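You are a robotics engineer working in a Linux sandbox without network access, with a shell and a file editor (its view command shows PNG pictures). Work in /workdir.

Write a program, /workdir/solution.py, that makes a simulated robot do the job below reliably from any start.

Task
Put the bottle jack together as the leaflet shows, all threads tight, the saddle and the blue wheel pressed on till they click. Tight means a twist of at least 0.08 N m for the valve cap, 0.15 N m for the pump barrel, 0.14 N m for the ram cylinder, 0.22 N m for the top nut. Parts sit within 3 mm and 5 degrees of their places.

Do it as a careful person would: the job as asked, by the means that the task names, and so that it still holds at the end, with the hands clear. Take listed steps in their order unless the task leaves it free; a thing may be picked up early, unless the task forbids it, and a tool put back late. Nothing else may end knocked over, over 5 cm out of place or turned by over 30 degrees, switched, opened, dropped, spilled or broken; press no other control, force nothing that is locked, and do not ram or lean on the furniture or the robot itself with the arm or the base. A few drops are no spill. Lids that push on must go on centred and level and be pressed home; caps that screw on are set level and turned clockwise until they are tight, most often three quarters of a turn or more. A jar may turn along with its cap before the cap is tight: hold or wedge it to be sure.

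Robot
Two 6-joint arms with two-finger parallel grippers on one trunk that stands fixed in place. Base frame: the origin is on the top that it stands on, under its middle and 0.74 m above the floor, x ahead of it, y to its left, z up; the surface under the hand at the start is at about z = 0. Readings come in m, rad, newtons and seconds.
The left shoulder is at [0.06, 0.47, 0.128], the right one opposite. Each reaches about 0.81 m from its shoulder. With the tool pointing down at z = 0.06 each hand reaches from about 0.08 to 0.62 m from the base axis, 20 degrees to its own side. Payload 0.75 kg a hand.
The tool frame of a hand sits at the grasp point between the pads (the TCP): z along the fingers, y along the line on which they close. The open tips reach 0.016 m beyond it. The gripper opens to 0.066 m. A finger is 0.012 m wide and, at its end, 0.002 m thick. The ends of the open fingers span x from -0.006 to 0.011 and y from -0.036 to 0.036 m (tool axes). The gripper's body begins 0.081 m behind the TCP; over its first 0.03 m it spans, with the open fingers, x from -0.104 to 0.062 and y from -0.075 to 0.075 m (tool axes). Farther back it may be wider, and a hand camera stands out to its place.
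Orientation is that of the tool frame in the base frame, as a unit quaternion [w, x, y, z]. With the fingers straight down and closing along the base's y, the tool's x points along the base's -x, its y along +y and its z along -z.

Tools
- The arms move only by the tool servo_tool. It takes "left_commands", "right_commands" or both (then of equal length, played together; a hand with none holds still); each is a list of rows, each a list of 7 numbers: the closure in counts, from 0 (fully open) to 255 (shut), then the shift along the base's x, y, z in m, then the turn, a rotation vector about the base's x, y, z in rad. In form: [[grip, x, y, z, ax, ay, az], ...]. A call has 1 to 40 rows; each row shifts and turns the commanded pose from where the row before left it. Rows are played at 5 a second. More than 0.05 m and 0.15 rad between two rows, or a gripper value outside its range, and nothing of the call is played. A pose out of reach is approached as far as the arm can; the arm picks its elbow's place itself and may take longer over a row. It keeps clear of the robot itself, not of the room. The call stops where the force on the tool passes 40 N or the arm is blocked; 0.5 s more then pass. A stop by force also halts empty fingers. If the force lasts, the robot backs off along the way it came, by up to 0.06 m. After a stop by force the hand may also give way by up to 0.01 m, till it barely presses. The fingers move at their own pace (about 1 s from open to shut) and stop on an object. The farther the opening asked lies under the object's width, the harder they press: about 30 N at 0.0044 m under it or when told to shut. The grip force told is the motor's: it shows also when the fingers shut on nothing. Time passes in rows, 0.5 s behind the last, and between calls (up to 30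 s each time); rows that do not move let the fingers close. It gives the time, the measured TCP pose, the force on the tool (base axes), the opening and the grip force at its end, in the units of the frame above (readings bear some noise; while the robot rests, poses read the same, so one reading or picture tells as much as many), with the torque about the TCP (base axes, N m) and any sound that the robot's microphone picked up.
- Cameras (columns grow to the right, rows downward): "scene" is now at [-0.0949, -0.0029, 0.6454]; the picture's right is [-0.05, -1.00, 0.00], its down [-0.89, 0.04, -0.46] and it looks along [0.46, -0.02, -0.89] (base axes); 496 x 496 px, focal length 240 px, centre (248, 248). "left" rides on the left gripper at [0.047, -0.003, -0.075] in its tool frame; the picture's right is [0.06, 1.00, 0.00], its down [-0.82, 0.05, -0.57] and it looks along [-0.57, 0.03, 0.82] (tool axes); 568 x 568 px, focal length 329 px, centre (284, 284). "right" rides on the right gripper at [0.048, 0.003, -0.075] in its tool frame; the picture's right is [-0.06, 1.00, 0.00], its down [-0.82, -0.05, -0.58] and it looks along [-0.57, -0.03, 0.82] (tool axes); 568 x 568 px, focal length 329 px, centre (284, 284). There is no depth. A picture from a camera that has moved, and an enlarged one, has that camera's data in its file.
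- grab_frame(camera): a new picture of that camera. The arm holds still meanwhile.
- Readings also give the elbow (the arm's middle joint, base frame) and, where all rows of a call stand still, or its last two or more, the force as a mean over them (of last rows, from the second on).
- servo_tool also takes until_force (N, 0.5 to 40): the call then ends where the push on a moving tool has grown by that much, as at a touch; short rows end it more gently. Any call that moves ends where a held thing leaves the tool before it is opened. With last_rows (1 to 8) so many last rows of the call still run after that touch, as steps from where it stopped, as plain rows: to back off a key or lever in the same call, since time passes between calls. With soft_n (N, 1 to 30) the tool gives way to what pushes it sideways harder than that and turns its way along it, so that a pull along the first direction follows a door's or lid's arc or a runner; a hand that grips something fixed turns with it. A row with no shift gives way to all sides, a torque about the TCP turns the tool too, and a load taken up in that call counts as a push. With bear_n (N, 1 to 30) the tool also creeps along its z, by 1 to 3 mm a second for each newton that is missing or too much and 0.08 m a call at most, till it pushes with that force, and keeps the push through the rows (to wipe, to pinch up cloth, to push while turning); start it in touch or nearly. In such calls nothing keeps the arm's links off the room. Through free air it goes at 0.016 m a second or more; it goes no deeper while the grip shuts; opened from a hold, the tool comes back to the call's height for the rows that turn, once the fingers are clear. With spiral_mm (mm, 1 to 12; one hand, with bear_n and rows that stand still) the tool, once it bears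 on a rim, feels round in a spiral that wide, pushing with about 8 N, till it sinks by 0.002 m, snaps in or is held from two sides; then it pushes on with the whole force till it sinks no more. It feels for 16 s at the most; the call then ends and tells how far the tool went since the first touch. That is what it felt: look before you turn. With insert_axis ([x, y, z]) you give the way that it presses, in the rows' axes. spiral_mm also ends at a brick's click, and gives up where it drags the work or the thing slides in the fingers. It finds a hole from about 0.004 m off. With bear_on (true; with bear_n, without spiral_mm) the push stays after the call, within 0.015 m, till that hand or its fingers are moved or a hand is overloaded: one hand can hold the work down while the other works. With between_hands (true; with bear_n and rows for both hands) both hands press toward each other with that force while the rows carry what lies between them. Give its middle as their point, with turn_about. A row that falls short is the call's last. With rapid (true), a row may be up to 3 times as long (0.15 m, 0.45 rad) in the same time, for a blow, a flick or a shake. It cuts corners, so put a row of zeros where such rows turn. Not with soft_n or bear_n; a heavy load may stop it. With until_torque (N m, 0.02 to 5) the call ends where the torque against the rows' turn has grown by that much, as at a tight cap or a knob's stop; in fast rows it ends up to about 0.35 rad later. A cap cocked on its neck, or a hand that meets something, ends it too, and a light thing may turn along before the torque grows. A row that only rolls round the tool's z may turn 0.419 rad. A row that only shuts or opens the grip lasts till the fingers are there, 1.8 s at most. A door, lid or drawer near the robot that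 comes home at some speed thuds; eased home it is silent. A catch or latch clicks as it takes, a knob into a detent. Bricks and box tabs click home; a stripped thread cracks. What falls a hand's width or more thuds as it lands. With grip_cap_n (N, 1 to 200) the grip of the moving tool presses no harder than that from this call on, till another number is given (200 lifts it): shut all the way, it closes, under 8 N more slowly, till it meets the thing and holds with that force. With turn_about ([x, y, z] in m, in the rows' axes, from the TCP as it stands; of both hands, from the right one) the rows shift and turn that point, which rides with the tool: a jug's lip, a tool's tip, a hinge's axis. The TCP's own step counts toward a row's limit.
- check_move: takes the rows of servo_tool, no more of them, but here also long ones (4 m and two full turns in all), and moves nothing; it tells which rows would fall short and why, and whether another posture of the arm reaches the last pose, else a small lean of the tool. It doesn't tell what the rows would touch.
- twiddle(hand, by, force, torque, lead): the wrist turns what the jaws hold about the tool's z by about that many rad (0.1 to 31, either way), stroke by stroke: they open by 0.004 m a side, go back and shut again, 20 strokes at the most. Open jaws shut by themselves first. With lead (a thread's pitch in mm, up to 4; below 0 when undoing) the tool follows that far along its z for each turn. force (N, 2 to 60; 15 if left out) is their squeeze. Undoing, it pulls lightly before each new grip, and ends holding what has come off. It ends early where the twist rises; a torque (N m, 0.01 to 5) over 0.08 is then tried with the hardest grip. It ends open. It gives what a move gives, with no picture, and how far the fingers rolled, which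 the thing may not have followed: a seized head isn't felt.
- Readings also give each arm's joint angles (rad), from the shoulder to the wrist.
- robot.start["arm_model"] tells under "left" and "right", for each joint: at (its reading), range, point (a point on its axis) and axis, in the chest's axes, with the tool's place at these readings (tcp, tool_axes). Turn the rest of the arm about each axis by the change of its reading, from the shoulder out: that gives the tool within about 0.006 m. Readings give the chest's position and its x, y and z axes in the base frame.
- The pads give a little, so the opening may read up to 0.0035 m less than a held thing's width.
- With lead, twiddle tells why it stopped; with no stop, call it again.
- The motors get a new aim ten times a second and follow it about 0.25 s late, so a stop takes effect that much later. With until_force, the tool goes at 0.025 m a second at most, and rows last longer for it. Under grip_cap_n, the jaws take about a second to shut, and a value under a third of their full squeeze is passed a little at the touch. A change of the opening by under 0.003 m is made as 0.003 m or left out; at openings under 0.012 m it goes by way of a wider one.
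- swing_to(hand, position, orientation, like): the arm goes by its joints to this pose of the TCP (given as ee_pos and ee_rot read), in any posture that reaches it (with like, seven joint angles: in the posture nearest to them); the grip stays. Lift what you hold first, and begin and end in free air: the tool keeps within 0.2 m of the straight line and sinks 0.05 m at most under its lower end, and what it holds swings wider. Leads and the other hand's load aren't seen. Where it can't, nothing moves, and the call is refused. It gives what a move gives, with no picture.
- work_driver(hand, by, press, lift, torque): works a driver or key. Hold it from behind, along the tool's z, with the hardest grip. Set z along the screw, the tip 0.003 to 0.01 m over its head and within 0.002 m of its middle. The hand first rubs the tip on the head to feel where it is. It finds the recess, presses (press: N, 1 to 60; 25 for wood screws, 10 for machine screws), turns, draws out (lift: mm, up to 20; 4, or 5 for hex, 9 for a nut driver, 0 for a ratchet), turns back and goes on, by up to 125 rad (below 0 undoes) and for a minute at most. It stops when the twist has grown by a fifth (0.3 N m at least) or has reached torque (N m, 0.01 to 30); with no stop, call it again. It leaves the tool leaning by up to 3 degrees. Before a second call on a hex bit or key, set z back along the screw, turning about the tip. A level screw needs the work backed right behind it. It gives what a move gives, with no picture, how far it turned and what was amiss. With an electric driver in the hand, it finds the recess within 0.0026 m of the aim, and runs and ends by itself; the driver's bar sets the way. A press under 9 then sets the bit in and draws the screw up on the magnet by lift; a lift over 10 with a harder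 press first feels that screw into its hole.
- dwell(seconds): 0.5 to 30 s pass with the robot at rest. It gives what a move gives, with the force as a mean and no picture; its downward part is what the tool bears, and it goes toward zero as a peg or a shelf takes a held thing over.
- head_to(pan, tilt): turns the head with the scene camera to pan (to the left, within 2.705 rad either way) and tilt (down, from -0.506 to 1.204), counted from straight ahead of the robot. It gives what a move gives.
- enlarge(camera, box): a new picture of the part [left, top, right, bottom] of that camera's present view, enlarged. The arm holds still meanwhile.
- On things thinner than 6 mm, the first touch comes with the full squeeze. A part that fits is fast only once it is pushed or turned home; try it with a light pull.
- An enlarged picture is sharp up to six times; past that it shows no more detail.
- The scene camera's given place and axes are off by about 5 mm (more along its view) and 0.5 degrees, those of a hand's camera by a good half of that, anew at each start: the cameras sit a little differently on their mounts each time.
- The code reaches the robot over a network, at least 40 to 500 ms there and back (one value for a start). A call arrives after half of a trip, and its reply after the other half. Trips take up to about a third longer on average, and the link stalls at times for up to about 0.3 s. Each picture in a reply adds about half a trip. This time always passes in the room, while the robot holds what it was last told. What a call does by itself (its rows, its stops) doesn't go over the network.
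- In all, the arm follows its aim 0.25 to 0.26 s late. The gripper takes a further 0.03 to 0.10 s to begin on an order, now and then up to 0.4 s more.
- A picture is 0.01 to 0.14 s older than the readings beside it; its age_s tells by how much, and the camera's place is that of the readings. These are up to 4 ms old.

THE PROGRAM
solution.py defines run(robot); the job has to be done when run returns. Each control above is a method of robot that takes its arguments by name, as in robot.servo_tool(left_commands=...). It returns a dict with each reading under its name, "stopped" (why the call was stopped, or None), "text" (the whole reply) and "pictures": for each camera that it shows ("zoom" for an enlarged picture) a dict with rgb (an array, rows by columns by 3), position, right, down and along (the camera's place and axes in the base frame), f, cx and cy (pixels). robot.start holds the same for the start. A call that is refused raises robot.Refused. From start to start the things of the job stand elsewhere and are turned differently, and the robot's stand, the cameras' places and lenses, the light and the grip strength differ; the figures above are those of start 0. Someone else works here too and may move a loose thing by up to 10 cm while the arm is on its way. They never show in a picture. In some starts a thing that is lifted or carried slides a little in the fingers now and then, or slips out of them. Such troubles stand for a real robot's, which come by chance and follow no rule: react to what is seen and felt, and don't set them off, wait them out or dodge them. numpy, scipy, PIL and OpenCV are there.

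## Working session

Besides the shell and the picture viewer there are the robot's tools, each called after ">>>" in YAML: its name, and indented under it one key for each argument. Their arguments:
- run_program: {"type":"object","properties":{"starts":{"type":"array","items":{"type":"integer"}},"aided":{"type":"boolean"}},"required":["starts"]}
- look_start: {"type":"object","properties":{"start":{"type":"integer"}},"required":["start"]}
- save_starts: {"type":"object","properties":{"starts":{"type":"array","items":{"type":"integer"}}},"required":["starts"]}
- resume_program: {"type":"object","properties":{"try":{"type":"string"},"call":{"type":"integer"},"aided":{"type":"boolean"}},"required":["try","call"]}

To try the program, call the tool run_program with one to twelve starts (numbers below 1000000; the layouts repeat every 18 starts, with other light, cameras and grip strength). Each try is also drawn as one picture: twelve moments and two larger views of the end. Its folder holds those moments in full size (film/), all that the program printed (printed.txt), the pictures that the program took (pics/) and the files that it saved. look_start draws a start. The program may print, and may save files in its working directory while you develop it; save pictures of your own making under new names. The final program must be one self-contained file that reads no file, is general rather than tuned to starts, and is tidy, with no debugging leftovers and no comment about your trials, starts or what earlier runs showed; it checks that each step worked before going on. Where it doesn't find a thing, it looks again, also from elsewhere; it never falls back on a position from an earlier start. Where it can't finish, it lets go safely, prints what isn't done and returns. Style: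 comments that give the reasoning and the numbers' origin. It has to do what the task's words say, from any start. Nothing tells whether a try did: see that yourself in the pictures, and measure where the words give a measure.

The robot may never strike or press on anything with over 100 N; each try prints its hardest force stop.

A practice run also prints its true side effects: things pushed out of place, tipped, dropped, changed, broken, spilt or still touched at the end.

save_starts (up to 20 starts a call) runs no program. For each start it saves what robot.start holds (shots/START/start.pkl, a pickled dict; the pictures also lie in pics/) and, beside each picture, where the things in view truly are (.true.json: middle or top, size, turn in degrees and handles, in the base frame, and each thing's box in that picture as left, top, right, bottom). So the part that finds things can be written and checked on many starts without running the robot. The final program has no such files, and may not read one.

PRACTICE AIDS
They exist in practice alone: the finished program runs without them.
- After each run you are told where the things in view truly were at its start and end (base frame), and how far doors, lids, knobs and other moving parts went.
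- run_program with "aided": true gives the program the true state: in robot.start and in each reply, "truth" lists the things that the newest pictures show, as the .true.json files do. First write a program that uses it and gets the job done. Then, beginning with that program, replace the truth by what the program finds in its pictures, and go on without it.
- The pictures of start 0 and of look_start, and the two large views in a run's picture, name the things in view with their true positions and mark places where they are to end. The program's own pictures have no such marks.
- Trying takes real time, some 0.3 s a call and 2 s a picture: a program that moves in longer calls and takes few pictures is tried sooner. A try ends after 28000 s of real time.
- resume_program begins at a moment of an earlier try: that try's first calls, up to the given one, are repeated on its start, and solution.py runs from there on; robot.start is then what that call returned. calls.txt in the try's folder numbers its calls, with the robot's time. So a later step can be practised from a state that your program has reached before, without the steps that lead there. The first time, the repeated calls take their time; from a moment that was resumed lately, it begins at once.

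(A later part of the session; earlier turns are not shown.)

```bash
cd /workdir/dev; cat m7_bench.py
```

```text
# ---------------------------------------------------------------- the bench and what is on it

class Thing:
    def __init__(self, kind, T):
        self.kind, self.T = kind, T
        self.fitted = []   # the solids of the parts that have been put on it
        self.either_way = kind in EITHER_WAY
        self.doubtful = False   # whether it may have fallen, and has not been seen from close up since

    @property
    def solids(self):
        return SHAPE[self.kind] + self.fitted

    @property
    def body(self):
        return self.solids, self.T

    @property
    def centre(self):
        return carry(self.T, middle(SHAPE[self.kind]))

    def overlaps(self, other):
        points = carry(inv(other.T) @ self.T, np.vstack([skin_of(self.kind), middle(SHAPE[self.kind])]))
        return min(solid.gaps(points).min() for solid in SHAPE[other.kind]) < -1.5 * MM


@functools.lru_cache(None)
def skin_of(kind):
    return np.vstack([solid.skin(8 * MM) for solid in SHAPE[kind]])


def seen_by(pic, bodies):
    return [(solids, inv(pic.T) @ T) for solids, T in bodies]


def heavy(arm):
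    return arm.load is not None and arm.load[0].kind in HEAVY


def upright(T):
    """The pose on the table that is nearest to T."""
    return pose([*T[:2, 3], 0], Z * yaw_of(T))


# Where a hand waits: outside the scene camera's view of the table.
PARKED = {side: joints_for(T, pose((0.25, T[1, 3], 0.28), DOWN)) for side, T in SHOULDER.items()}
# How far these are apt to be off, as the task gives it: the six joints, the camera's place and turn,
# and the shoulder's place and tilt.
ARM_DOUBT = np.array([2 * DEG] * 6 + [2.5 * MM] * 3 + [0.35 * DEG] * 3 + [2.5 * MM] * 3 + [0.45 * DEG] * 2)


def with_errors(arm, errors):
    """The joints' offsets, the camera's mount and the shoulder's pose for such a list of errors."""
    return errors[:6], nudged(arm.told_mount, errors[6:12]), nudged(SHOULDER[arm.side], [*errors[12:], 0])


def camera_at(arm, read, errors):
    offsets, mount, shoulder = with_errors(arm, errors)
    return tool_at(shoulder, read + offsets) @ mount


class Bench:
    """What is known of the table, and the ways to look at it and to move over it."""

    def __init__(self, robot):
        self.robot = robot
        self.arms = {side: Arm(robot, side) for side in SHOULDER}
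        self.base = Thing("base", None)
        self.loose = []
        self.fixtures = []
        self.to_fit = list(STEPS)
        self.placed = False              # whether the first of those parts has been left on its seat
        self.scene_error = np.zeros(3)   # by how much the scene camera misplaces things
        self.last_seen = None            # where the part was that went missing last
        self.lifted = set()              # the kinds of the parts that the hands have lifted

    def other(self, arm):
        return next(other for other in self.arms.values() if other is not arm)

    def bodies(self, without=()):
        return [thing.body for thing in [self.base, *self.loose, *self.fixtures] if thing.T is not None and thing not in without]

    def robot_bodies(self):
        return [(STAND, np.eye(4))] + [body for arm in self.arms.values() for body in arm_bodies(arm)]

    def missing(self):
        """The kinds of the parts that are still to be fitted and are not known to be anywhere."""
        wanted = collections.Counter(seat.kind for seat in self.to_fit[self.placed:])
        wanted.subtract(thing.kind for thing in self.loose + [arm.load[0] for arm in self.arms.values() if arm.load])
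        return list(wanted.elements())

    def room(self, arm, without=()):
        bodies = self.bodies(without) + arm_bodies(self.other(arm))
        # The head makes out the ram by its top alone, and can't before the leaflet or the wall.
        if "ram" in self.missing():
            bodies.append(([box(FINGER, -130, 300, -700, 700, 0, 140)], self.fixtures[0].T))
        return Room(arm, bodies)

    def travel(self, arm, q, margin=0.025):
        """Bring an arm through free air to these joint angles; the less room there is, the slower.
        A heavy part would swivel between the fingers if the hand were to tilt on the way."""
        load = carry(arm.load[1], skin_of(arm.load[0].kind)) if arm.load else None
        room = self.room(arm)
        for steady in (True, False)[not heavy(arm):]:
            for share, speed in ((1, 0.03), (0.5, 0.02), (0.25, 0.012)):
                way = room.way(arm.q, q, arm.width, load, margin * share, steady)
                if way is not None:
                    log("travel", arm.side, steady, share, len(way)) if share < 1 or heavy(arm) else None
                    arm.jolted |= heavy(arm) and not steady
                    return arm.follow(way, speed)
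        raise Trouble("there is no free way for the %s arm" % arm.side)

    @staticmethod
    def parked(arm):
        return np.linalg.norm((arm.T - tool_at(arm.shoulder, PARKED[arm.side]))[:3, 3]) < 0.05

    def park(self, *arms):
        for arm in arms:
            if not self.parked(arm):
                place = tool_at(arm.shoulder, PARKED[arm.side])[:3, 3]
                turned = (arm.joints(pose(place, turn(Z * yaw) @ arm.T[:3, :3])) for yaw in np.arange(0, FULL, 0.3))
                self.travel(arm, max(turned, key=leeway) if heavy(arm) else PARKED[arm.side])

    def views_of(self, arm, aim, near, far):
        """Joint angles from which the hand looks down at a point from so far, with the line of sight."""
        chance = np.random.default_rng(1)
        for _ in range(400):
            rot = turn(np.r_[chance.normal(size=2) * 0.45, 0]) @ turn(Z * chance.uniform(-np.pi, np.pi)) @ DOWN
            # The point is to be a little above the picture's middle, where the fingers don't hide it.
            point = carry(arm.mount, unit([0, -0.3, 1]) * chance.uniform(near, far))
            q, sight = arm.joints(pose(aim - rot @ point, rot)), rot @ unit(point - arm.mount[:3, 3])
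            if leeway(q) > 0 and sight[2] < -0.6:
                yield q, sight

    def go_and_look(self, arm, aim, far, along=-Z):
        """A picture of a point by that hand, taken as nearly along a direction as can be, or None."""
        self.park(self.other(arm))
        room = self.room(arm)
        for q, _ in sorted(self.views_of(arm, aim, far, far + 0.04),
                           key=lambda view: np.linalg.norm(view[1] - along) + 0.08 * np.abs(view[0] - arm.q).sum()):
            if room.clearance(q, OPEN) > 0.025:
                self.travel(arm, q)
                return arm.look()
        return None

    def nearer_arm(self, point):
        return self.arms["left" if point[1] > 0 else "right"]

    # ------------------------------------------------------------ finding things

    def overview(self):
        """The table as the scene camera sees it: as a whole, and put together from enlarged parts."""
        shot = self.robot.grab_frame(camera="scene")["pictures"]["scene"]
        side, size = int(0.5 * shot["f"]), shot["rgb"].shape[1]
        tiles = []
        for row, columns in enumerate(([-1.5, -0.5, 0.5], [-2, -1, 0, 1])):
            top = int(shot["cy"] - 0.46 * shot["f"]) + row * side
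            for column in columns:
                left = int(np.clip(shot["cx"] + column * side, 0, size - side))
                tiles.append(self.robot.enlarge(camera="scene", box=[left, top, left + side, top + side])["pictures"]["zoom"])
        pics = Picture(shot), mosaic(tiles)
        for pic in pics:
            pic.T = shifted(pic.T, -self.scene_error)
        return pics

    def hidden(self, pic, thing):
        """The share of a thing that lies behind others, or outside the picture."""
        points = carry(inv(pic.T) @ thing.T, skin_of(thing.kind))
        far = cast(seen_by(pic, self.robot_bodies() + self.bodies(without=[thing])), unit(points))[0]
        pixels = pic.pixels(points)
        return np.mean((far < np.linalg.norm(points, axis=1)) | ~pic.inside(pixels) | ~pic.colours(pixels[None])[0].any(axis=1))

    def take_stock(self, pic, any_rest):
        """Add to the loose things those of the missing ones that the picture shows."""
        known = self.bodies() + self.robot_bodies()
        free = open_table(pic, known)
        found = [(score, Thing(kind, T)) for kind in sorted(set(self.missing()))
                 for score, T in sightings(pic, SHAPE[kind], MAIN_HUE.get(kind, GREY), RESTS[kind][:None if any_rest else 1],
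                                           free, seen_by(pic, known))]

        def merit(sighting):
            """A part that has never been lifted will hardly rest otherwise than it was laid out."""
            score, thing = sighting
            as_laid = np.allclose(thing.T[2], RESTS[thing.kind][0][0][2], atol=0.005)
            return score + as_laid * (0.02 if thing.kind in self.lifted else 0.08)

        for score, thing in sorted(found, key=merit, reverse=True):
            if (score > 0.66 and thing.kind in self.missing() and self.hidden(pic, thing) < 0.6
                    and not any(thing.overlaps(t) or t.overlaps(thing) for t in self.loose)):
                self.loose.append(thing)
                thing.doubtful = any_rest
                thing.score = score  # DEV
        log("stock", self.missing(), pic=pic, things=[(t.kind, t.T, getattr(t, "score", 0)) for t in self.loose], base=self.base.T)

    def inspect(self, thing):
        """Tell from close up, and a little from the side, how a thing rests. What was seen before holds if that fails."""
        arm = self.nearer_arm(thing.centre)
        pic = self.go_and_look(arm, thing.centre, 0.17, unit(unit(thing.centre - arm.shoulder[:3, 3]) - 2 * Z))
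        self.loose.remove(thing)
        if pic is not None:
            self.take_stock(pic, any_rest=True)
        if thing.kind in self.missing():
            self.loose.append(thing)
        for other in self.loose:
            other.doubtful &= np.linalg.norm(other.centre - thing.centre) > 0.05

    def find_base(self, pic):
        free = open_table(pic, self.robot_bodies() + [self.fixtures[0].body])
        found = sightings(pic, self.base.solids, RED, RESTS["base"], free)
        log("base found", [round(score, 2) for score, _ in found[:3]])
        if not found or found[0][0] < 0.55:
            raise Trouble("the base is not to be seen")
        self.base.T = found[0][1]

    def survey(self):
        """Clear the view, find the leaflet, the base and the parts, and learn the arms' errors."""
        # The hands start over everything, and the straight way to the side leads up and off the leaflet.
        for arm in self.arms.values():
            arm.line_to(tool_at(arm.shoulder, PARKED[arm.side]), speed=0.03)
        for pan, tilt in ((0, 1.05), (0.15, 1.0), (-0.15, 1.1)):
            self.robot.head_to(pan=pan, tilt=tilt)
            whole, close = self.overview()
            self.fixtures = [Thing("leaflet", find_leaflet(whole))]
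            with contextlib.suppress(Trouble):
                self.find_base(close)
                break
        else:
            raise Trouble("the base is not to be seen")
        self.take_stock(close, any_rest=False)
        self.place_rack()
        seen = self.base.T
        self.calibrate()
        # The hands now know the base's place better than the head's camera does. More than
        # that camera can be off by means that the base has been moved meanwhile.
        if np.linalg.norm((seen - self.base.T)[:3, 3]) < 0.02:
            self.scene_error = (seen - self.base.T)[:3, 3]
        for thing in self.loose + self.fixtures:
            thing.T = shifted(thing.T, -self.scene_error)
        self.search(any_rest=False)

    def still_there(self, pic, thing):
        """Whether the picture shows a thing at its place, give or take the camera's error, or can't tell."""
        others = seen_by(pic, self.robot_bodies() + self.bodies(without=[thing]))
        reach = 0.015 * pic.f / np.linalg.norm(thing.centre - pic.T[:3, 3])
        return self.hidden(pic, thing) > 0.4 or settle(pic, thing.solids, thing.T, reach, others)[0] > 0.6

    def refresh(self):
        """Look the table over again with the head, for whatever has been moved or has fallen."""
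        self.park(*self.arms.values())
        pic = self.overview()[1]
        base_stays = self.still_there(pic, self.base)
        gone = [thing for thing in self.loose if not self.still_there(pic, thing)]
        log("refresh", base_stays, [thing.kind for thing in gone])
        self.loose = [thing for thing in self.loose if thing not in gone]
        if not base_stays:
            self.find_base(pic)
        self.take_stock(pic, any_rest=True)

    def search(self, any_rest):
        """Look over the table with the hands for what is missing, nearest to where it was last."""
        spots = [np.array([x, y, 0]) for y in (0.37, 0.13, -0.13, -0.37) for x in (0.48, 0.3, 0.12)]
        if self.last_seen is not None:
            spots.sort(key=lambda spot: np.linalg.norm(spot - self.last_seen))
        for spot in spots:
            pic = self.go_and_look(self.nearer_arm(spot), spot, 0.3) if self.missing() else None
            if pic is not None:
                self.take_stock(pic, any_rest)
        self.place_rack()

    def place_rack(self):
        """The rack has the table's colour, so its pose is taken from the three rings on it."""
        rings = [thing for thing in self.loose if thing.kind in ("seal", "washer") and thing.T[2, 3] > 0.01]
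        for count in (3, 2) if len(self.fixtures) == 1 else ():
            trials = []
            for spots, some in itertools.product(itertools.permutations(RACK, count), itertools.combinations(rings, count)):
                if all(ring.kind == kind for ring, (kind, _) in zip(some, spots)):
                    model, seen = np.array([at for _, at in spots]) * MM, np.array([ring.centre for ring in some])
                    (x, y, _), (u, v, _) = (model - model.mean(axis=0)).T, (seen - seen.mean(axis=0)).T
                    T = pose(seen.mean(axis=0) * [1, 1, 0], Z * np.arctan2(x @ v - y @ u, x @ u + y @ v)) @ pose(-model.mean(axis=0))
                    trials.append((np.abs(carry(T, model) - seen)[:, :2].max(), T))
            miss, T = min(trials, key=lambda trial: trial[0], default=(np.inf, None))
            if miss < 0.01:
                return self.fixtures.append(Thing("rack", T))

    # ------------------------------------------------------------ the base, and the arms' errors

    def base_in(self, pic, arm):
        """The base's pose in the camera's axes and how sure that is, when it may be centimetres
        and several degrees from where it is thought to be."""
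        solids, best = self.base.solids, (0, None, None)
        others = seen_by(pic, self.bodies(without=[self.base])) + arm.in_view()
        for roll in (0, -5 * DEG, 5 * DEG):
            T = inv(pic.T) @ self.base.T
            sight = unit(carry(T, middle(solids)))
            T = pose(rot=sight * roll) @ T
            T = pose(rot=swing(sight, pic.rays(best_shift(pic, solids, T, 0.25 * pic.f, others)[1]))) @ T
            for reach in (20, 10, 5):
                T, share, info = fit(pic, solids, T, [0.015] * 3 + [0.1] * 3, others, reach)
            if share > best[0]:
                best = share, T, info
            if share > 0.6:
                break
        return best

    def measure_base(self):
        """Take the base's place anew from a look by the nearer hand."""
        arm = self.nearer_arm(self.base.centre)
        pic = self.go_and_look(arm, self.base.centre, 0.25)
        share, seen, _ = self.base_in(pic, arm) if pic else (0, None, None)
        log("measure base", share, share and step_between(self.base.T, pic.T @ seen) * ([1e3] * 3 + [1 / DEG] * 3))
        if share > 0.4:
            self.base.T = upright(pic.T @ seen)

    def telling_views(self, arm, count):
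        """Joint angles from which the base is seen so as to tell the most about the arm's errors."""
        room, offers = self.room(arm), []
        for far in (0.27, 0.34):
            for q, _ in self.views_of(arm, carry(self.base.T, [0, 0, 0.03]), far - 0.08, far) if len(offers) < 2 * count else ():
                if room.clearance(q, OPEN, enough=0.05) > 0.045:
                    camera = camera_at(arm, q, 0 * ARM_DOUBT)
                    J = np.array([step_between(camera, camera_at(arm, q, 1e-4 * e)) / 1e-4 for e in np.eye(len(ARM_DOUBT))])
                    J = np.c_[J.T, step_map(inv(self.base.T) @ camera)[:, [0, 1, 5]]]
                    offers.append((q, J.T @ np.diag(1 / np.square([0.5 * MM] * 3 + [0.003] * 3)) @ J))
        known, chosen = np.diag(1 / np.r_[ARM_DOUBT, [0.02] * 3] ** 2), []
        for _ in range(min(count, len(offers))):
            q, info = offers.pop(int(np.argmax([np.linalg.slogdet(known + info)[1] for _, info in offers])))
            known, chosen = known + info, chosen + [q]
        return sorted(chosen, key=lambda q: q[5])

    def solve_arms(self, views):
        """The arms' errors and the base's poses that explain the views, and what is left unexplained. A view
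        is (arm, angles as read, the base in the camera's axes, weights, number of the base's place)."""
        guess, size = self.base.T, 2 * len(ARM_DOUBT)
        doubt = np.r_[ARM_DOUBT, ARM_DOUBT, [0.1, 0.1, 1] * (views[-1][4] + 1)]

        def unpack(x):
            x = x * doubt
            return (dict(zip(self.arms.values(), x[:size].reshape(2, -1))),
                    [nudged(guess, [dx, dy, 0, 0, 0, yaw]) for dx, dy, yaw in x[size:].reshape(-1, 3)])

        def misses(x):
            errors, bases = unpack(x)
            return np.concatenate([weights @ step_between(seen, inv(camera_at(arm, read, errors[arm])) @ bases[place])
                                   for arm, read, seen, weights, place in views] + [x])

        result = least_squares(misses, np.zeros(len(doubt)), method="lm", ftol=1e-4)
        return *unpack(result.x), 2 * result.cost

    def calibrate(self):
        """Look at the base from several sides with each hand, and work out the arms' errors from that."""
        views, cost, place = [], 0, 0
        for arm in self.arms.values():
            for q in self.telling_views(arm, 7):
                self.travel(arm, q, margin=0.045)
                pic = arm.look()
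                share, seen, info = self.base_in(pic, arm)
                log("view", arm.side, share, q, pic=pic, seen=seen)
                if share < 0.5:
                    self.park(arm)
                    self.find_base(self.overview()[1])
                    continue
                # The joints' readings have steps of 1.5 mrad, which bounds what a view can tell.
                floor = step_map(inv(seen)) @ np.diag([0.3 * MM] * 3 + [0.0012] * 3)
                weights = np.linalg.cholesky(np.linalg.inv(np.linalg.inv(info) + floor @ floor.T)).T
                result = self.solve_arms(views + [(arm, arm.read, seen, weights, place)])
                if result[2] > cost + 80:   # far more than the six numbers of a view may add: the base was moved
                    place += 1
                    result = self.solve_arms(views + [(arm, arm.read, seen, weights, place)])
                views.append((arm, arm.read, seen, weights, place))
                errors, bases, cost = result
                self.base.T = bases[-1]
                for each in self.arms.values():
                    each.offsets, each.mount, each.shoulder = with_errors(each, errors[each])
                log("  cost", cost, place, arm.offsets / DEG, errors[arm][6:] * 1e3, self.base.T[:2, 3] * 1e3, yaw_of(self.base.T) / DEG)
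            self.park(arm)
            if sum(view[0] is arm for view in views) < 4:
                raise Trouble("the %s hand does not see the base well" % arm.side)
```

```bash
cd /workdir/dev; cat m8_plan.py; ls ../runs/046*; cat x_test.py
```

```text
# ---------------------------------------------------------------- where to take hold

PAD = np.array([2, 0, 10]) * MM   # the middle of the pads' flat ends, in the tool's axes

# For each kind: its width between the fingers and the places along its axis at which it may be taken,
# in mm, the best first. They leave the fingertips clear of what the part goes into.
HOLDS = {
    "valve": (10.6, [22.5, 13]), "cap": (28.1, [15, 10]), "washer": (26.5, [1.5]), "barrel": (25, [32, 22]),
    "seal": (3, [4]), "cylinder": (30.7, [100, 62]), "ram": (22, [126, 80]), "tank": (49, [72, 50]),
    "nut": (46.2, [14]), "wheel": (24, [11.5, 6]), "saddle": (31, [10.5, 6]), "spring": (22, [14.5, 10]),
    "plunger": (25, [40]), "lever": (15.8, [52]), "pin": (20, [46]), "handle": (22, [95]), "base": (2 * FORK, [40]),
}
RINGS = ("washer", "seal")
FLUSH = 7   # the place at which a ring is taken from the bare table: the fingertips are level with its underside
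# The twist that the task asks for in N m, and the thread's pitch in mm.
SCREWED = {"cap": (0.08, 1.5), "barrel": (0.15, 1.5), "cylinder": (0.14, 2), "nut": (0.22, 2)}
# Weight in N and height of its middle in mm, of the parts heavy enough to swivel between the fingers.
HEAVY = {"cylinder": (3.3, 57), "ram": (4.1, 70), "tank": (3.2, 45), "nut": (2.3, 12), "lever": (2.0, 50), "handle": (1.6, 85)}
WALL = 24.6   # a seal squashes in a grip across it, so it is taken by its wall, this many mm from its middle
CANT = 30 * DEG   # a hand that leans outward by a little more than a finger's back slopes gets down beside the cylinder
CLICKED = ("wheel", "saddle")
# A hold: the place on the part's axis, the hand's lean about the line on which the fingers close,
# and for a seal how far off its axis the pads are and how the hand leans outward from there.
Hold = collections.namedtuple("Hold", "station lean aside cant", defaults=(0, 0, 0))
# Lines of sight over the part of a hand's picture that the fingers leave free.
SIGHTS = unit([(x, y, 1) for x in np.linspace(-0.75, 0.75, 9) for y in np.linspace(-0.75, -0.05, 5)])


def opening(width):
    """How far the fingers open to leave a part. Inside a seal there is little room, but its wall must be free to tip over."""
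    return min(OPEN, width + (0.0065 if width < 0.006 else 0.01))


def stroke(kind):
    """By how much the hand turns to and fro when it screws; beside the barrel the post is in the way."""
    return 0.56 if kind == "barrel" else np.pi / 3


class Seat:
    """A part's place in the base's axes. It comes from the side that way points to, and starts to
    go in depth before it; from clear before it on, the hand is free to go any way. A light push
    leaves it short of its place by the length of a thread or a catch, or, for a thin ring, by what
    the fingertips stand out."""

    def __init__(self, kind, at, depth, clear=0, short=0, axis=Z, way=None, stand_off=0):
        self.kind, self.T = kind, pose(np.array(at) * MM, swing(Z, axis))
        self.entry = shifted(self.T, axis * stand_off * MM)
        self.depth, self.clear, self.short = depth * MM, max(depth, clear) * MM, short * MM
        self.way = axis if way is None else way
        self.solids = [solid.placed(self.T) for solid in SHAPE[kind]]


# The leaflet's steps 2 to 17.
STEPS = [
    *(Seat("valve", (*port, PLATE), 13.7) for port in PORTS),
    *(Seat("cap", (*port, 23.5), 8.2, 18, short=4.5) for port in PORTS),
    Seat("washer", (*STUD, PLATE), 12.8, short=5),
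    Seat("barrel", (*STUD, 20.3), 10.5, short=4.5),
    Seat("seal", (*RING, PLATE), 15, short=15),
    Seat("cylinder", (*RING, PLATE), 11.2, short=6),
    Seat("ram", (*RING, PLATE), 115),
    Seat("tank", (*RING, 23), 30, 141),
    Seat("seal", (*RING, 109), 4.5, 55.5, short=4.5),
    Seat("nut", (*RING, 114.5), 18.5, 50, short=8),
    Seat("wheel", (*WHEEL_STUD, 22.3), 10.4, short=3),
    Seat("saddle", (*RING, 154.5), 9.5, short=3),
    Seat("spring", (*STUD, 56), 5),
    Seat("plunger", (*STUD, 40.5), 20.5, 36),
    Seat("lever", (14, 0, PIVOT[2]), 17.5, axis=X, way=Z, stand_off=3.5),
    Seat("pin", (PIVOT[0], 19.5, PIVOT[2]), 34, axis=-Y),
    Seat("handle", (83, 0, PIVOT[2]), 38, axis=X),
]


def drawn_back(tool, by):
    return nudged(tool, [0, 0, -by, 0, 0, 0])


def hold_on(hold, roll=0):
    """The tool's pose in a part's axes. With no lean it comes from the part's far end."""
    on_axis = pose((0, 0, hold.station * MM), turn(Z * roll) @ DOWN @ turn(Y * hold.lean))
    return on_axis @ pose(Y * hold.aside * MM, X * hold.cant) @ pose(-PAD)


def rolls(kind, seated):
    """The turns about its axis at which a part can be held. Only square to the post can the hand work the barrel."""
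    return np.arange(0, FULL, HALF if kind == "lever" or kind == "barrel" and seated else FULL / 6 if kind == "nut" else 15 * DEG)


def ways_to_hold(kind, T):
    """The holds on a part that lies at T, each with what it costs to take a lesser place on the part."""
    flush = kind in RINGS and T[2, 3] < 0.01
    holds = [(Hold(station, lean * DEG, aside), 0.2 * rank) for lean in sorted(range(-165, 181, 15), key=abs)
             for rank, station in enumerate([FLUSH] if flush else HOLDS[kind][1]) for aside in ((WALL, -WALL) if kind == "seal" else (0,))]
    # A canted hand has the middle of the seal's round wall 3 mm beyond that of its pads, so that the tips stand out little.
    return holds + [(Hold(2.5 + 3 * np.cos(CANT), 0, side * (WALL + 3 * np.sin(CANT)), side * CANT), 0)
                    for side in (1, -1) if kind == "seal" and not flush]


class Site:
    """A pose at which a part lies, or is to be set, and how well each arm can hold it there."""

    def __init__(self, rooms, kind, T, seat=None, base=None):
        self.rooms, self.kind, self.T, self.seat, self.base = rooms, kind, T, seat, base
        self.width = HOLDS[kind][0] * MM
        self.known = {}

    def stations(self, tool):
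        """The poses that the tool passes, from the hold on outward."""
        if self.seat is not None:
            out = self.base.T[:3, :3] @ self.seat.way
            last = 0 if self.kind in SCREWED or self.kind in CLICKED else self.seat.short
            way = [shifted(tool, out * d) for d in (last, self.seat.depth, self.seat.clear + 0.02)]
            return way + [drawn_back(way[0], 0.045)]
        return [tool, drawn_back(tool, 0.03), drawn_back(tool, 0.07), shifted(tool, Z * 0.04)]

    def strain(self, arm, tool):
        """How awkward that pose of the tool is for the arm, and its joint angles on the way out."""
        tilt = np.arccos(np.clip(-tool[2, 2], -1, 1))
        askew = abs(tool[2, 1]) > 0.1 and self.kind != "seal"
        if askew or tilt > 70 * DEG or (self.seat and self.kind in SCREWED and tilt > 5 * DEG):
            return np.inf, None
        way = np.array([arm.joints(T) for T in self.stations(tool)])
        if self.seat and self.kind in SCREWED:
            way = np.vstack([way, way[0] + np.outer([-0.5, 0.5], np.eye(6)[5]) * stroke(self.kind)])
        spare = min(map(leeway, way))
        # A load makes the arm hang, so that its aim is straighter than the elbow is.
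        weight, bend = HEAVY.get(self.kind, (0, 0))[0], way[:, 2].min() - CRANK
        if spare < 0 or bend < 0.4 + 0.05 * weight or np.abs(way - way[0]).max() > 1.5:
            return np.inf, None
        stretch = (1 + 3 * weight) * max(0, 0.95 - bend) ** 2
        # The weights that the elbow, the wrist and the tool bring to bear on the shoulder, which stalls at some 12 N m.
        elbow, wrist, _ = links(arm.shoulder, way[0])
        levers = (np.array([elbow, wrist, tool[:3, 3]]) - arm.shoulder[:3, 3]) @ turn(Z * way[0][0]) @ X
        stretch += 2 * max(0, levers @ [9.3, 8.8, 3.9 + weight] - 10.5) ** 2
        # A leaning hand sees the ram end on, and would not notice if it hung askew.
        return (3 if self.seat and self.kind == "ram" else 1) * tilt ** 2 + stretch + 0.03 * abs(way[0][5]) + 3 * max(0, 0.15 - spare), way

    def squeeze(self, arm, way):
        """How little room the hand has on that way. The fingertips may come closer to things than the rest."""
        room, least = self.rooms[arm], 0.012
        width = opening(self.width) if self.seat else min(OPEN, self.width + 0.008)
        for q in way:
            least = room.clearance(q, width, enough=least, tips=False)
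            if least < 1.5 * MM:
                return np.inf
        tips = min(room.clearance(way[0], w, enough=0.008) for w in (width, self.width))
        if tips < (-1.5 * MM if self.seat else 0):
            return np.inf
        return 0.5 * (1 - least / 0.012) ** 2 + 0.25 * (1 - tips / 0.008) ** 2

    def admits(self, arm, tool):
        """Whether the arm reaches that pose of the tool, and has room there."""
        way = [arm.joints(T) for T in self.stations(tool)]
        return min(map(leeway, way)) > 0 and self.squeeze(arm, way) < np.inf

    def blindness(self, arm, tool):
        """How badly the hand's camera sees the base when the part is about to go in."""
        if self.seat is None:
            return 0
        camera = self.stations(tool)[1] @ arm.mount
        far = cast([(self.base.solids, inv(camera) @ self.base.T)], SIGHTS)[0]
        near = np.mean(far < 0.07)
        return 2 * near + max(0, 0.5 - 1.5 * (np.mean(far < np.inf) - near))

    def best(self, arm, hold):
        """The least cost of a hold over the rolls about the part's axis, and the tool's pose for it."""
        if (arm, hold) not in self.known:
            best = np.inf, None
            weight, height = HEAVY.get(self.kind, (0, 0))
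            # The pads bear a twist of some 0.06 N m.
            if weight * abs(hold.station - height) * MM * np.hypot(*self.T[:2, 2]) < 0.06:
                tools = [self.T @ hold_on(hold, roll) for roll in rolls(self.kind, self.seat)]
                for (cost, way), tool in sorted(((self.strain(arm, T), T) for T in tools), key=lambda offer: offer[0][0]):
                    if cost >= best[0] - 0.01:
                        break
                    cost += self.blindness(arm, tool)
                    if cost < best[0]:
                        best = min(best, (cost + self.squeeze(arm, way), tool), key=lambda offer: offer[0])
            self.known[arm, hold] = best
        return self.known[arm, hold]

    def workable(self, bound=np.inf):
        return any(self.best(arm, hold)[0] + extra < bound for hold, extra in ways_to_hold(self.kind, self.T) for arm in self.rooms)


def direct(arm, start, goal):
    """Whether the joints let the hand go straight from over one pose to over another. If not, a leaning
    hand may have to tilt on its way, and a heavy load swivels then."""
    way = np.array([arm.joints(shifted(between(start, goal, share), Z * 0.04)) for share in np.linspace(0, 1, 12)])
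    return min(map(leeway, way)) > 0 and np.abs(np.diff(way, axis=0)).max() < 1


class Move:
    """The easiest way to take a part from one site to another, if there is one under the bound."""

    def __init__(self, start, goal, bound=np.inf):
        self.start, self.goal, self.cost = start, goal, np.inf
        for (hold, cost), arm in itertools.product(ways_to_hold(start.kind, start.T), start.rooms):
            for site in sorted((start, goal), key=lambda site: not site.known):
                if cost < min(bound, self.cost):
                    cost += site.best(arm, hold)[0]
            if cost < min(bound, self.cost):
                take, leave = start.best(arm, hold)[1], goal.best(arm, hold)[1]
                if start.kind in HEAVY and hold.lean and not direct(arm, take, leave):
                    cost += 1.2
                if cost < min(bound, self.cost):
                    self.cost, self.arm, self.hold, self.take, self.leave = cost, arm, hold, take, leave


def cheapest(moves):
    return min(moves, key=lambda move: move.cost)


def rooms_of(bench, bodies):
    return {arm: Room(arm, bodies) for arm in bench.arms.values()}


def sites_of(rooms, thing):
    """A loose thing's site; two, if it lies and either end may go first."""
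    flips = [overturned(EITHER_WAY[thing.kind])] if thing.either_way and abs(thing.T[2, 2]) < 0.5 else []
    return [Site(rooms, thing.kind, thing.T @ flip) for flip in [np.eye(4), *flips]]


def seat_site(rooms, seat, base):
    return Site(rooms, seat.kind, base.T @ seat.entry, seat, base)


def stages(rooms, kind, near, lift=0.0):
    """Sites on the table at which a part can be set down: at eight spots with room around them, near to given points."""
    room = next(iter(rooms.values()))
    grid = [np.array([x, y, 0]) for x in np.arange(0.1, 0.55, 0.025) for y in np.arange(-0.4, 0.41, 0.025)]
    gaps = [room.gap(p + np.outer([0.02, 0.08], Z), enough=0.1, table=False) for p in grid]
    merits = [gap - 0.1 * min(np.linalg.norm(p - n) for n in near) - 0.1 * abs(p[1]) for p, gap in zip(grid, gaps)]
    spots = []
    for k in np.argsort(merits)[::-1]:
        if gaps[k] > 0.035 and len(spots) < 8 and all(np.linalg.norm(grid[k] - p) > 0.07 for p in spots):
            spots.append(grid[k])
    rests = [rest for rest, _ in RESTS[kind] if rest[2, 2] > -0.5 and carry(rest, skin_of(kind))[:, 2].min() < 5 * MM]
    poses = [pose(spot + Z * lift, Z * yaw) @ rest for spot in spots for rest in rests
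             for yaw in (np.arange(0, FULL, 45 * DEG) if abs(rest[2, 2]) < 0.5 else [0])]
    return [Site(rooms, kind, T) for T in poses if room.gap(carry(T, skin_of(kind)), table=False) > 0.02]


def rack_sites(bench, rooms):
    """The free places for a seal on the rack."""
    poses = [rack.T @ pose(np.array(at) * MM) @ RESTS[kind][0][0] for rack in bench.fixtures[1:] for kind, at in RACK if kind == "seal"]
    return [Site(rooms, "seal", T) for T in poses if all(np.linalg.norm(thing.centre - T[:3, 3]) > 0.04 for thing in bench.loose)]


def first_move(bench, thing, seat):
    """The first move of the easiest route to the seat, if there is one. A part that lies the wrong way, or out of
    reach of the arm that can fit it, is set down on the table on the way, once or twice;
    a seal on its rack, as a canted hand can't take it from the table."""
    rooms = rooms_of(bench, bench.bodies(without=[thing]))
    starts, goal = sites_of(rooms, thing), seat_site(rooms, seat, bench.base)
    best = cheapest(Move(start, goal) for start in starts)
    least, stop = best.cost, 1.5   # a stop on the way costs as much as a tool that leans by 70 degrees
    if least < stop + 0.5:
        return best
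    reached, leading = [], []
    stops = rack_sites(bench, rooms) if thing.kind == "seal" else stages(rooms, thing.kind, [thing.centre, bench.base.centre])
    for stage in sorted(stops, key=lambda stage: -stage.T[2, 2]):
        if least < 3.5 * stop and stage.T[2, 2] < 0.5 < goal.T[2, 2]:
            break
        first = cheapest(Move(start, stage, least - stop) for start in starts)
        last = Move(stage, goal, least - stop)
        reached, leading = reached + [first], leading + [last]
        detour = sum(np.linalg.norm((stage.T - end.T)[:2, 3]) for end in (starts[0], goal)) - np.linalg.norm((goal.T - thing.T)[:2, 3])
        if first.cost + stop + last.cost + detour < least:
            best, least = first, first.cost + stop + last.cost + detour
    for first, last in sorted(itertools.product(reached, leading), key=lambda pair: pair[0].cost + pair[1].cost):
        ends = first.cost + last.cost + 2 * stop
        if least > max(3.5 * stop, ends) and Move(first.goal, last.start, least - ends).cost < least - ends:
            return first
    return best if least < np.inf else None


def blocker(bench, thing, seat):
    """The loose part, if any, that keeps the hands from a thing or from its seat."""
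    for where in [thing.centre] + ([carry(bench.base.T, seat.T[:3, 3])] if seat else []):
        near = sorted((t for t in bench.loose if t is not thing), key=lambda t: np.linalg.norm((t.centre - where)[:2]))
        for count in range(min(len(near), 6) + 1):
            rooms = rooms_of(bench, bench.bodies(without=[thing, *near[:count]]))
            sites = sites_of(rooms, thing) if np.array_equal(where, thing.centre) else [seat_site(rooms, seat, bench.base)]
            if any(site.workable() for site in sites):
                if count:
                    return near[count - 1]
                break
    return None


def move_aside(bench, thing, places):
    """The move that takes a thing out of the way, and a hand's width from the base at each of its places, or None."""
    bodies = bench.bodies(without=[thing])
    spots = stages(rooms_of(bench, bodies + [([box(RED, -110, 110, -70, 70, 0, 60)], B) for B in places]
                            + [([rod(RED, 50, 0, 60)], upright(thing.T))]), thing.kind, [thing.centre])
    rooms = rooms_of(bench, bodies)
    starts, best = sites_of(rooms, thing), None
    for spot in spots:
        move = cheapest(Move(start, Site(rooms, thing.kind, spot.T), best.cost if best else np.inf) for start in starts)
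        if move.cost < np.inf:
            best = move
    return best


# ---------------------------------------------------------------- where the base is to stand

def handle_room(bench, B):
    """How much room the handle has on its way into a base at B."""
    seat = STEPS[-1]
    axis = carry(B @ seat.T, np.outer(np.linspace(0.02, 0.165 + seat.clear + 0.024, 12), Z))
    return Room(bench.arms["left"], [thing.body for thing in bench.fixtures]).gap(axis, 0.012)


def suits(bench, B, bound):
    """Whether all steps that are left can be done on a base at B, none with a cost over the bound.
    Rings can't be handed over, as they are hard to take from the bare table."""
    if handle_room(bench, B) < 0.008:
        return False
    base = Thing("base", B)
    rings = [thing for thing in bench.loose if thing.kind in RINGS and thing.T[2, 3] > 0.01]
    for n, seat in reversed(list(enumerate(bench.to_fit))):
        base.fitted = bench.base.fitted + [solid for earlier in bench.to_fit[:n] for solid in earlier.solids]
        rooms = rooms_of(bench, [thing.body for thing in [base, *bench.fixtures]])
        site = seat_site(rooms, seat, base)
        if not site.workable(bound) or any(Move(Site(rooms, ring.kind, ring.T), site, bound).cost > bound
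                                           for ring in rings if ring.kind == seat.kind):
            log("unsuited", seat.kind, B[:2, 3], yaw_of(B) / DEG)
            return False
    return True


class Slide:
    """The easiest way to slide the base to a goal, held low on its post. It is too heavy to be lifted."""

    def __init__(self, bench, goal):
        self.goal, self.cost = goal, np.inf
        self.places = [between(bench.base.T, goal, share) for share in np.linspace(0, 1, 7)]
        fixed = [thing.body for thing in bench.fixtures]
        sites = [Site(rooms_of(bench, fixed + [(bench.base.solids, B)]), "base", B) for B in self.places]
        for arm, lean, roll in itertools.product(bench.arms.values(), range(-45, 46, 15), range(0, 360, 90)):
            hold = pose(X * 22 * MM) @ hold_on(Hold(HOLDS["base"][1][0], lean * DEG), roll * DEG)
            strains, ways = zip(*(site.strain(arm, site.T @ hold) for site in sites))
            # Pulling takes the arm's strength as a load does, so it keeps its elbow bent.
            if max(strains) < np.inf and np.abs(np.diff([way[0] for way in ways], axis=0)).max() < 1:
                cost = max(strains) + 6 * max(0, 0.95 + CRANK - min(way[0][2] for way in ways)) ** 2
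                if cost < self.cost:
                    cost += max(site.squeeze(arm, way) for site, way in zip(sites, ways))
                if cost < self.cost:
                    self.cost, self.arm, self.hold, self.ways = cost, arm, hold, ways

    def in_the_way(self, bench):
        """The loose things that the base or the hand would meet."""
        def meets_hand(thing):
            room = Room(self.arm, [thing.body])
            return any(room.clearance(q, 0.05, enough=0.008) < 0.008 for q in [*self.ways[0], *self.ways[-1], *(w[0] for w in self.ways)])

        return [thing for thing in bench.loose if swept(self.places, carry(thing.T, skin_of(thing.kind))).any() or meets_hand(thing)]


def swept(places, points):
    """Which points come within 12 mm of the base's plate at one of its places."""
    return np.any([np.all(np.abs(carry(inv(B), points)[:, :2]) < [0.099, 0.059], axis=1) for B in places], axis=0)


def best_slide(bench):
    """The least slide after which the base suits all steps well, if there is one. The left arm has to reach the
    base's middle with a bent elbow, as the rings are on its side. A part that is in the way counts like 8 cm of sliding."""
    start, room = bench.base.T, Room(bench.arms["left"], [thing.body for thing in bench.fixtures])
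    rack = next((thing.centre for thing in bench.loose if thing.kind in RINGS), start[:3, 3])
    shoulder = bench.nearer_arm(rack).shoulder[:3, 3]
    skins = [carry(thing.T, skin_of(thing.kind)[::3]) for thing in bench.loose]
    rim, offers = np.array([(x, y, 10) for x, y in rounded(87, 47, 12)] + [(x, y, 10) for x in (-40, 0, 40) for y in (-47, 47)]) * MM, []
    for dx, dy, yaw in itertools.product(np.arange(-0.2, 0.21, 0.025), np.arange(-0.2, 0.21, 0.025), np.arange(-120, 121, 15) * DEG):
        B = shifted(start, [dx, dy, 0]) @ pose(rot=Z * yaw)
        if 0.28 < np.linalg.norm((carry(B, [RING[0] * MM, 0, 0]) - shoulder)[:2]) < 0.475 and handle_room(bench, B) > 0.03:
            places = [between(start, B, share) for share in np.linspace(0, 1, 5)]
            if room.gap(np.vstack([carry(place, rim) for place in places[1:]]), table=False) > 0.015:
                hits = np.add.reduceat(swept(places, np.vstack(skins)), np.cumsum([0] + [len(skin) for skin in skins[:-1]]))
                length = np.hypot(dx, dy) + 0.08 * abs(yaw)
                offers.append((length + 0.08 * np.count_nonzero(hits), length, B))
    best, least = None, np.inf
    for guess, length, B in sorted(offers, key=lambda offer: offer[0])[:80]:
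        if guess < least - 0.01:
            slide = Slide(bench, B)
            cost = length + 0.08 * len(slide.in_the_way(bench)) if slide.cost < np.inf else np.inf
            if cost < least - 0.01 and suits(bench, B, 1.35):
                best, least = slide, cost
    return best
calls.txt
film
film.png
printed.txt
solution.py


def drop_test(job, kinds):
    chance = np.random.default_rng(int(abs(job.base.T[0, 3]) * 1e7))
    for kind in chance.permutation(kinds)[:4]:
        seat = next(s for s in STEPS if s.kind == kind)
        job.to_fit, job.placed = [s for s in STEPS if s.kind == kind], False
        log("DROP", kind)
        try:
            thing = next(t for t in job.loose if t.kind == kind)
            rooms = rooms_of(job, job.bodies(without=[thing]))
            site = sites_of(rooms, thing)[0]
            move = Move(site, site)
            if move.cost == np.inf or not job.pick(thing, move):
                continue
            arm = move.arm
            goal = shifted(arm.T, (job.base.centre - arm.T[:3, 3]) * [1, 1, 0] * chance.uniform(0, 0.25) + Z * chance.uniform(0.02, 0.15))
            job.travel(arm, arm.joints(goal))
            arm.load = None
            arm.grip(arm.width + 0.004)
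        except (Trouble, StopIteration) as t:
            log("TROUBLE before drop", t)
        for failures in range(1, 4):
            try:
                job.recover(seat, regrip=False)
                log("after drop", [(t.kind, (t.centre * 1e3).round(), round(t.T[2, 2], 1)) for t in job.loose if t.kind == kind], truth=job.robot.grab_frame(camera="scene").get("truth"))
                if kind in ("cap", "valve"):
                    keep = job.loose
                    last = [t for t in keep if t.kind == kind and t.doubtful]
                    others = [t for t in keep if t.kind == kind and not t.doubtful] if last else []
                    job.loose = [t for t in keep if t not in others]; job.fixtures += others; job.to_fit = job.to_fit[:2 - len(others)]
                arm, tool = job.fetch(seat)
                job.check_load(arm, arm.look())
                log("DROP OK", kind, arm.hold, truth=job.robot.grab_frame(camera="scene").get("truth"))
                job.set_down(arm)
                break
            except Trouble as t:
                log("TROUBLE", t)
        log("saved drop", kind, "wall %.0f" % (time.time() - Spy.t0))
        if time.time() - Spy.t0 > 3300:
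            break
    job.to_fit = []


def begin(job):
    job.survey()
    job.to_fit = list(STEPS[6:11])
    global PATIENCE
    PATIENCE = 1500
    try:
        job.work()
    except Trouble as t:
        log("GAVE UP", t)
    log("final", truth_of(job, "seal"))
    with contextlib.suppress(Trouble):
        job.leave()
    drop_test(job, ["barrel", "pin", "handle", "cap", "plunger", "nut", "wheel", "saddle", "valve", "lever", "spring", "pin", "barrel"])
    return job
```

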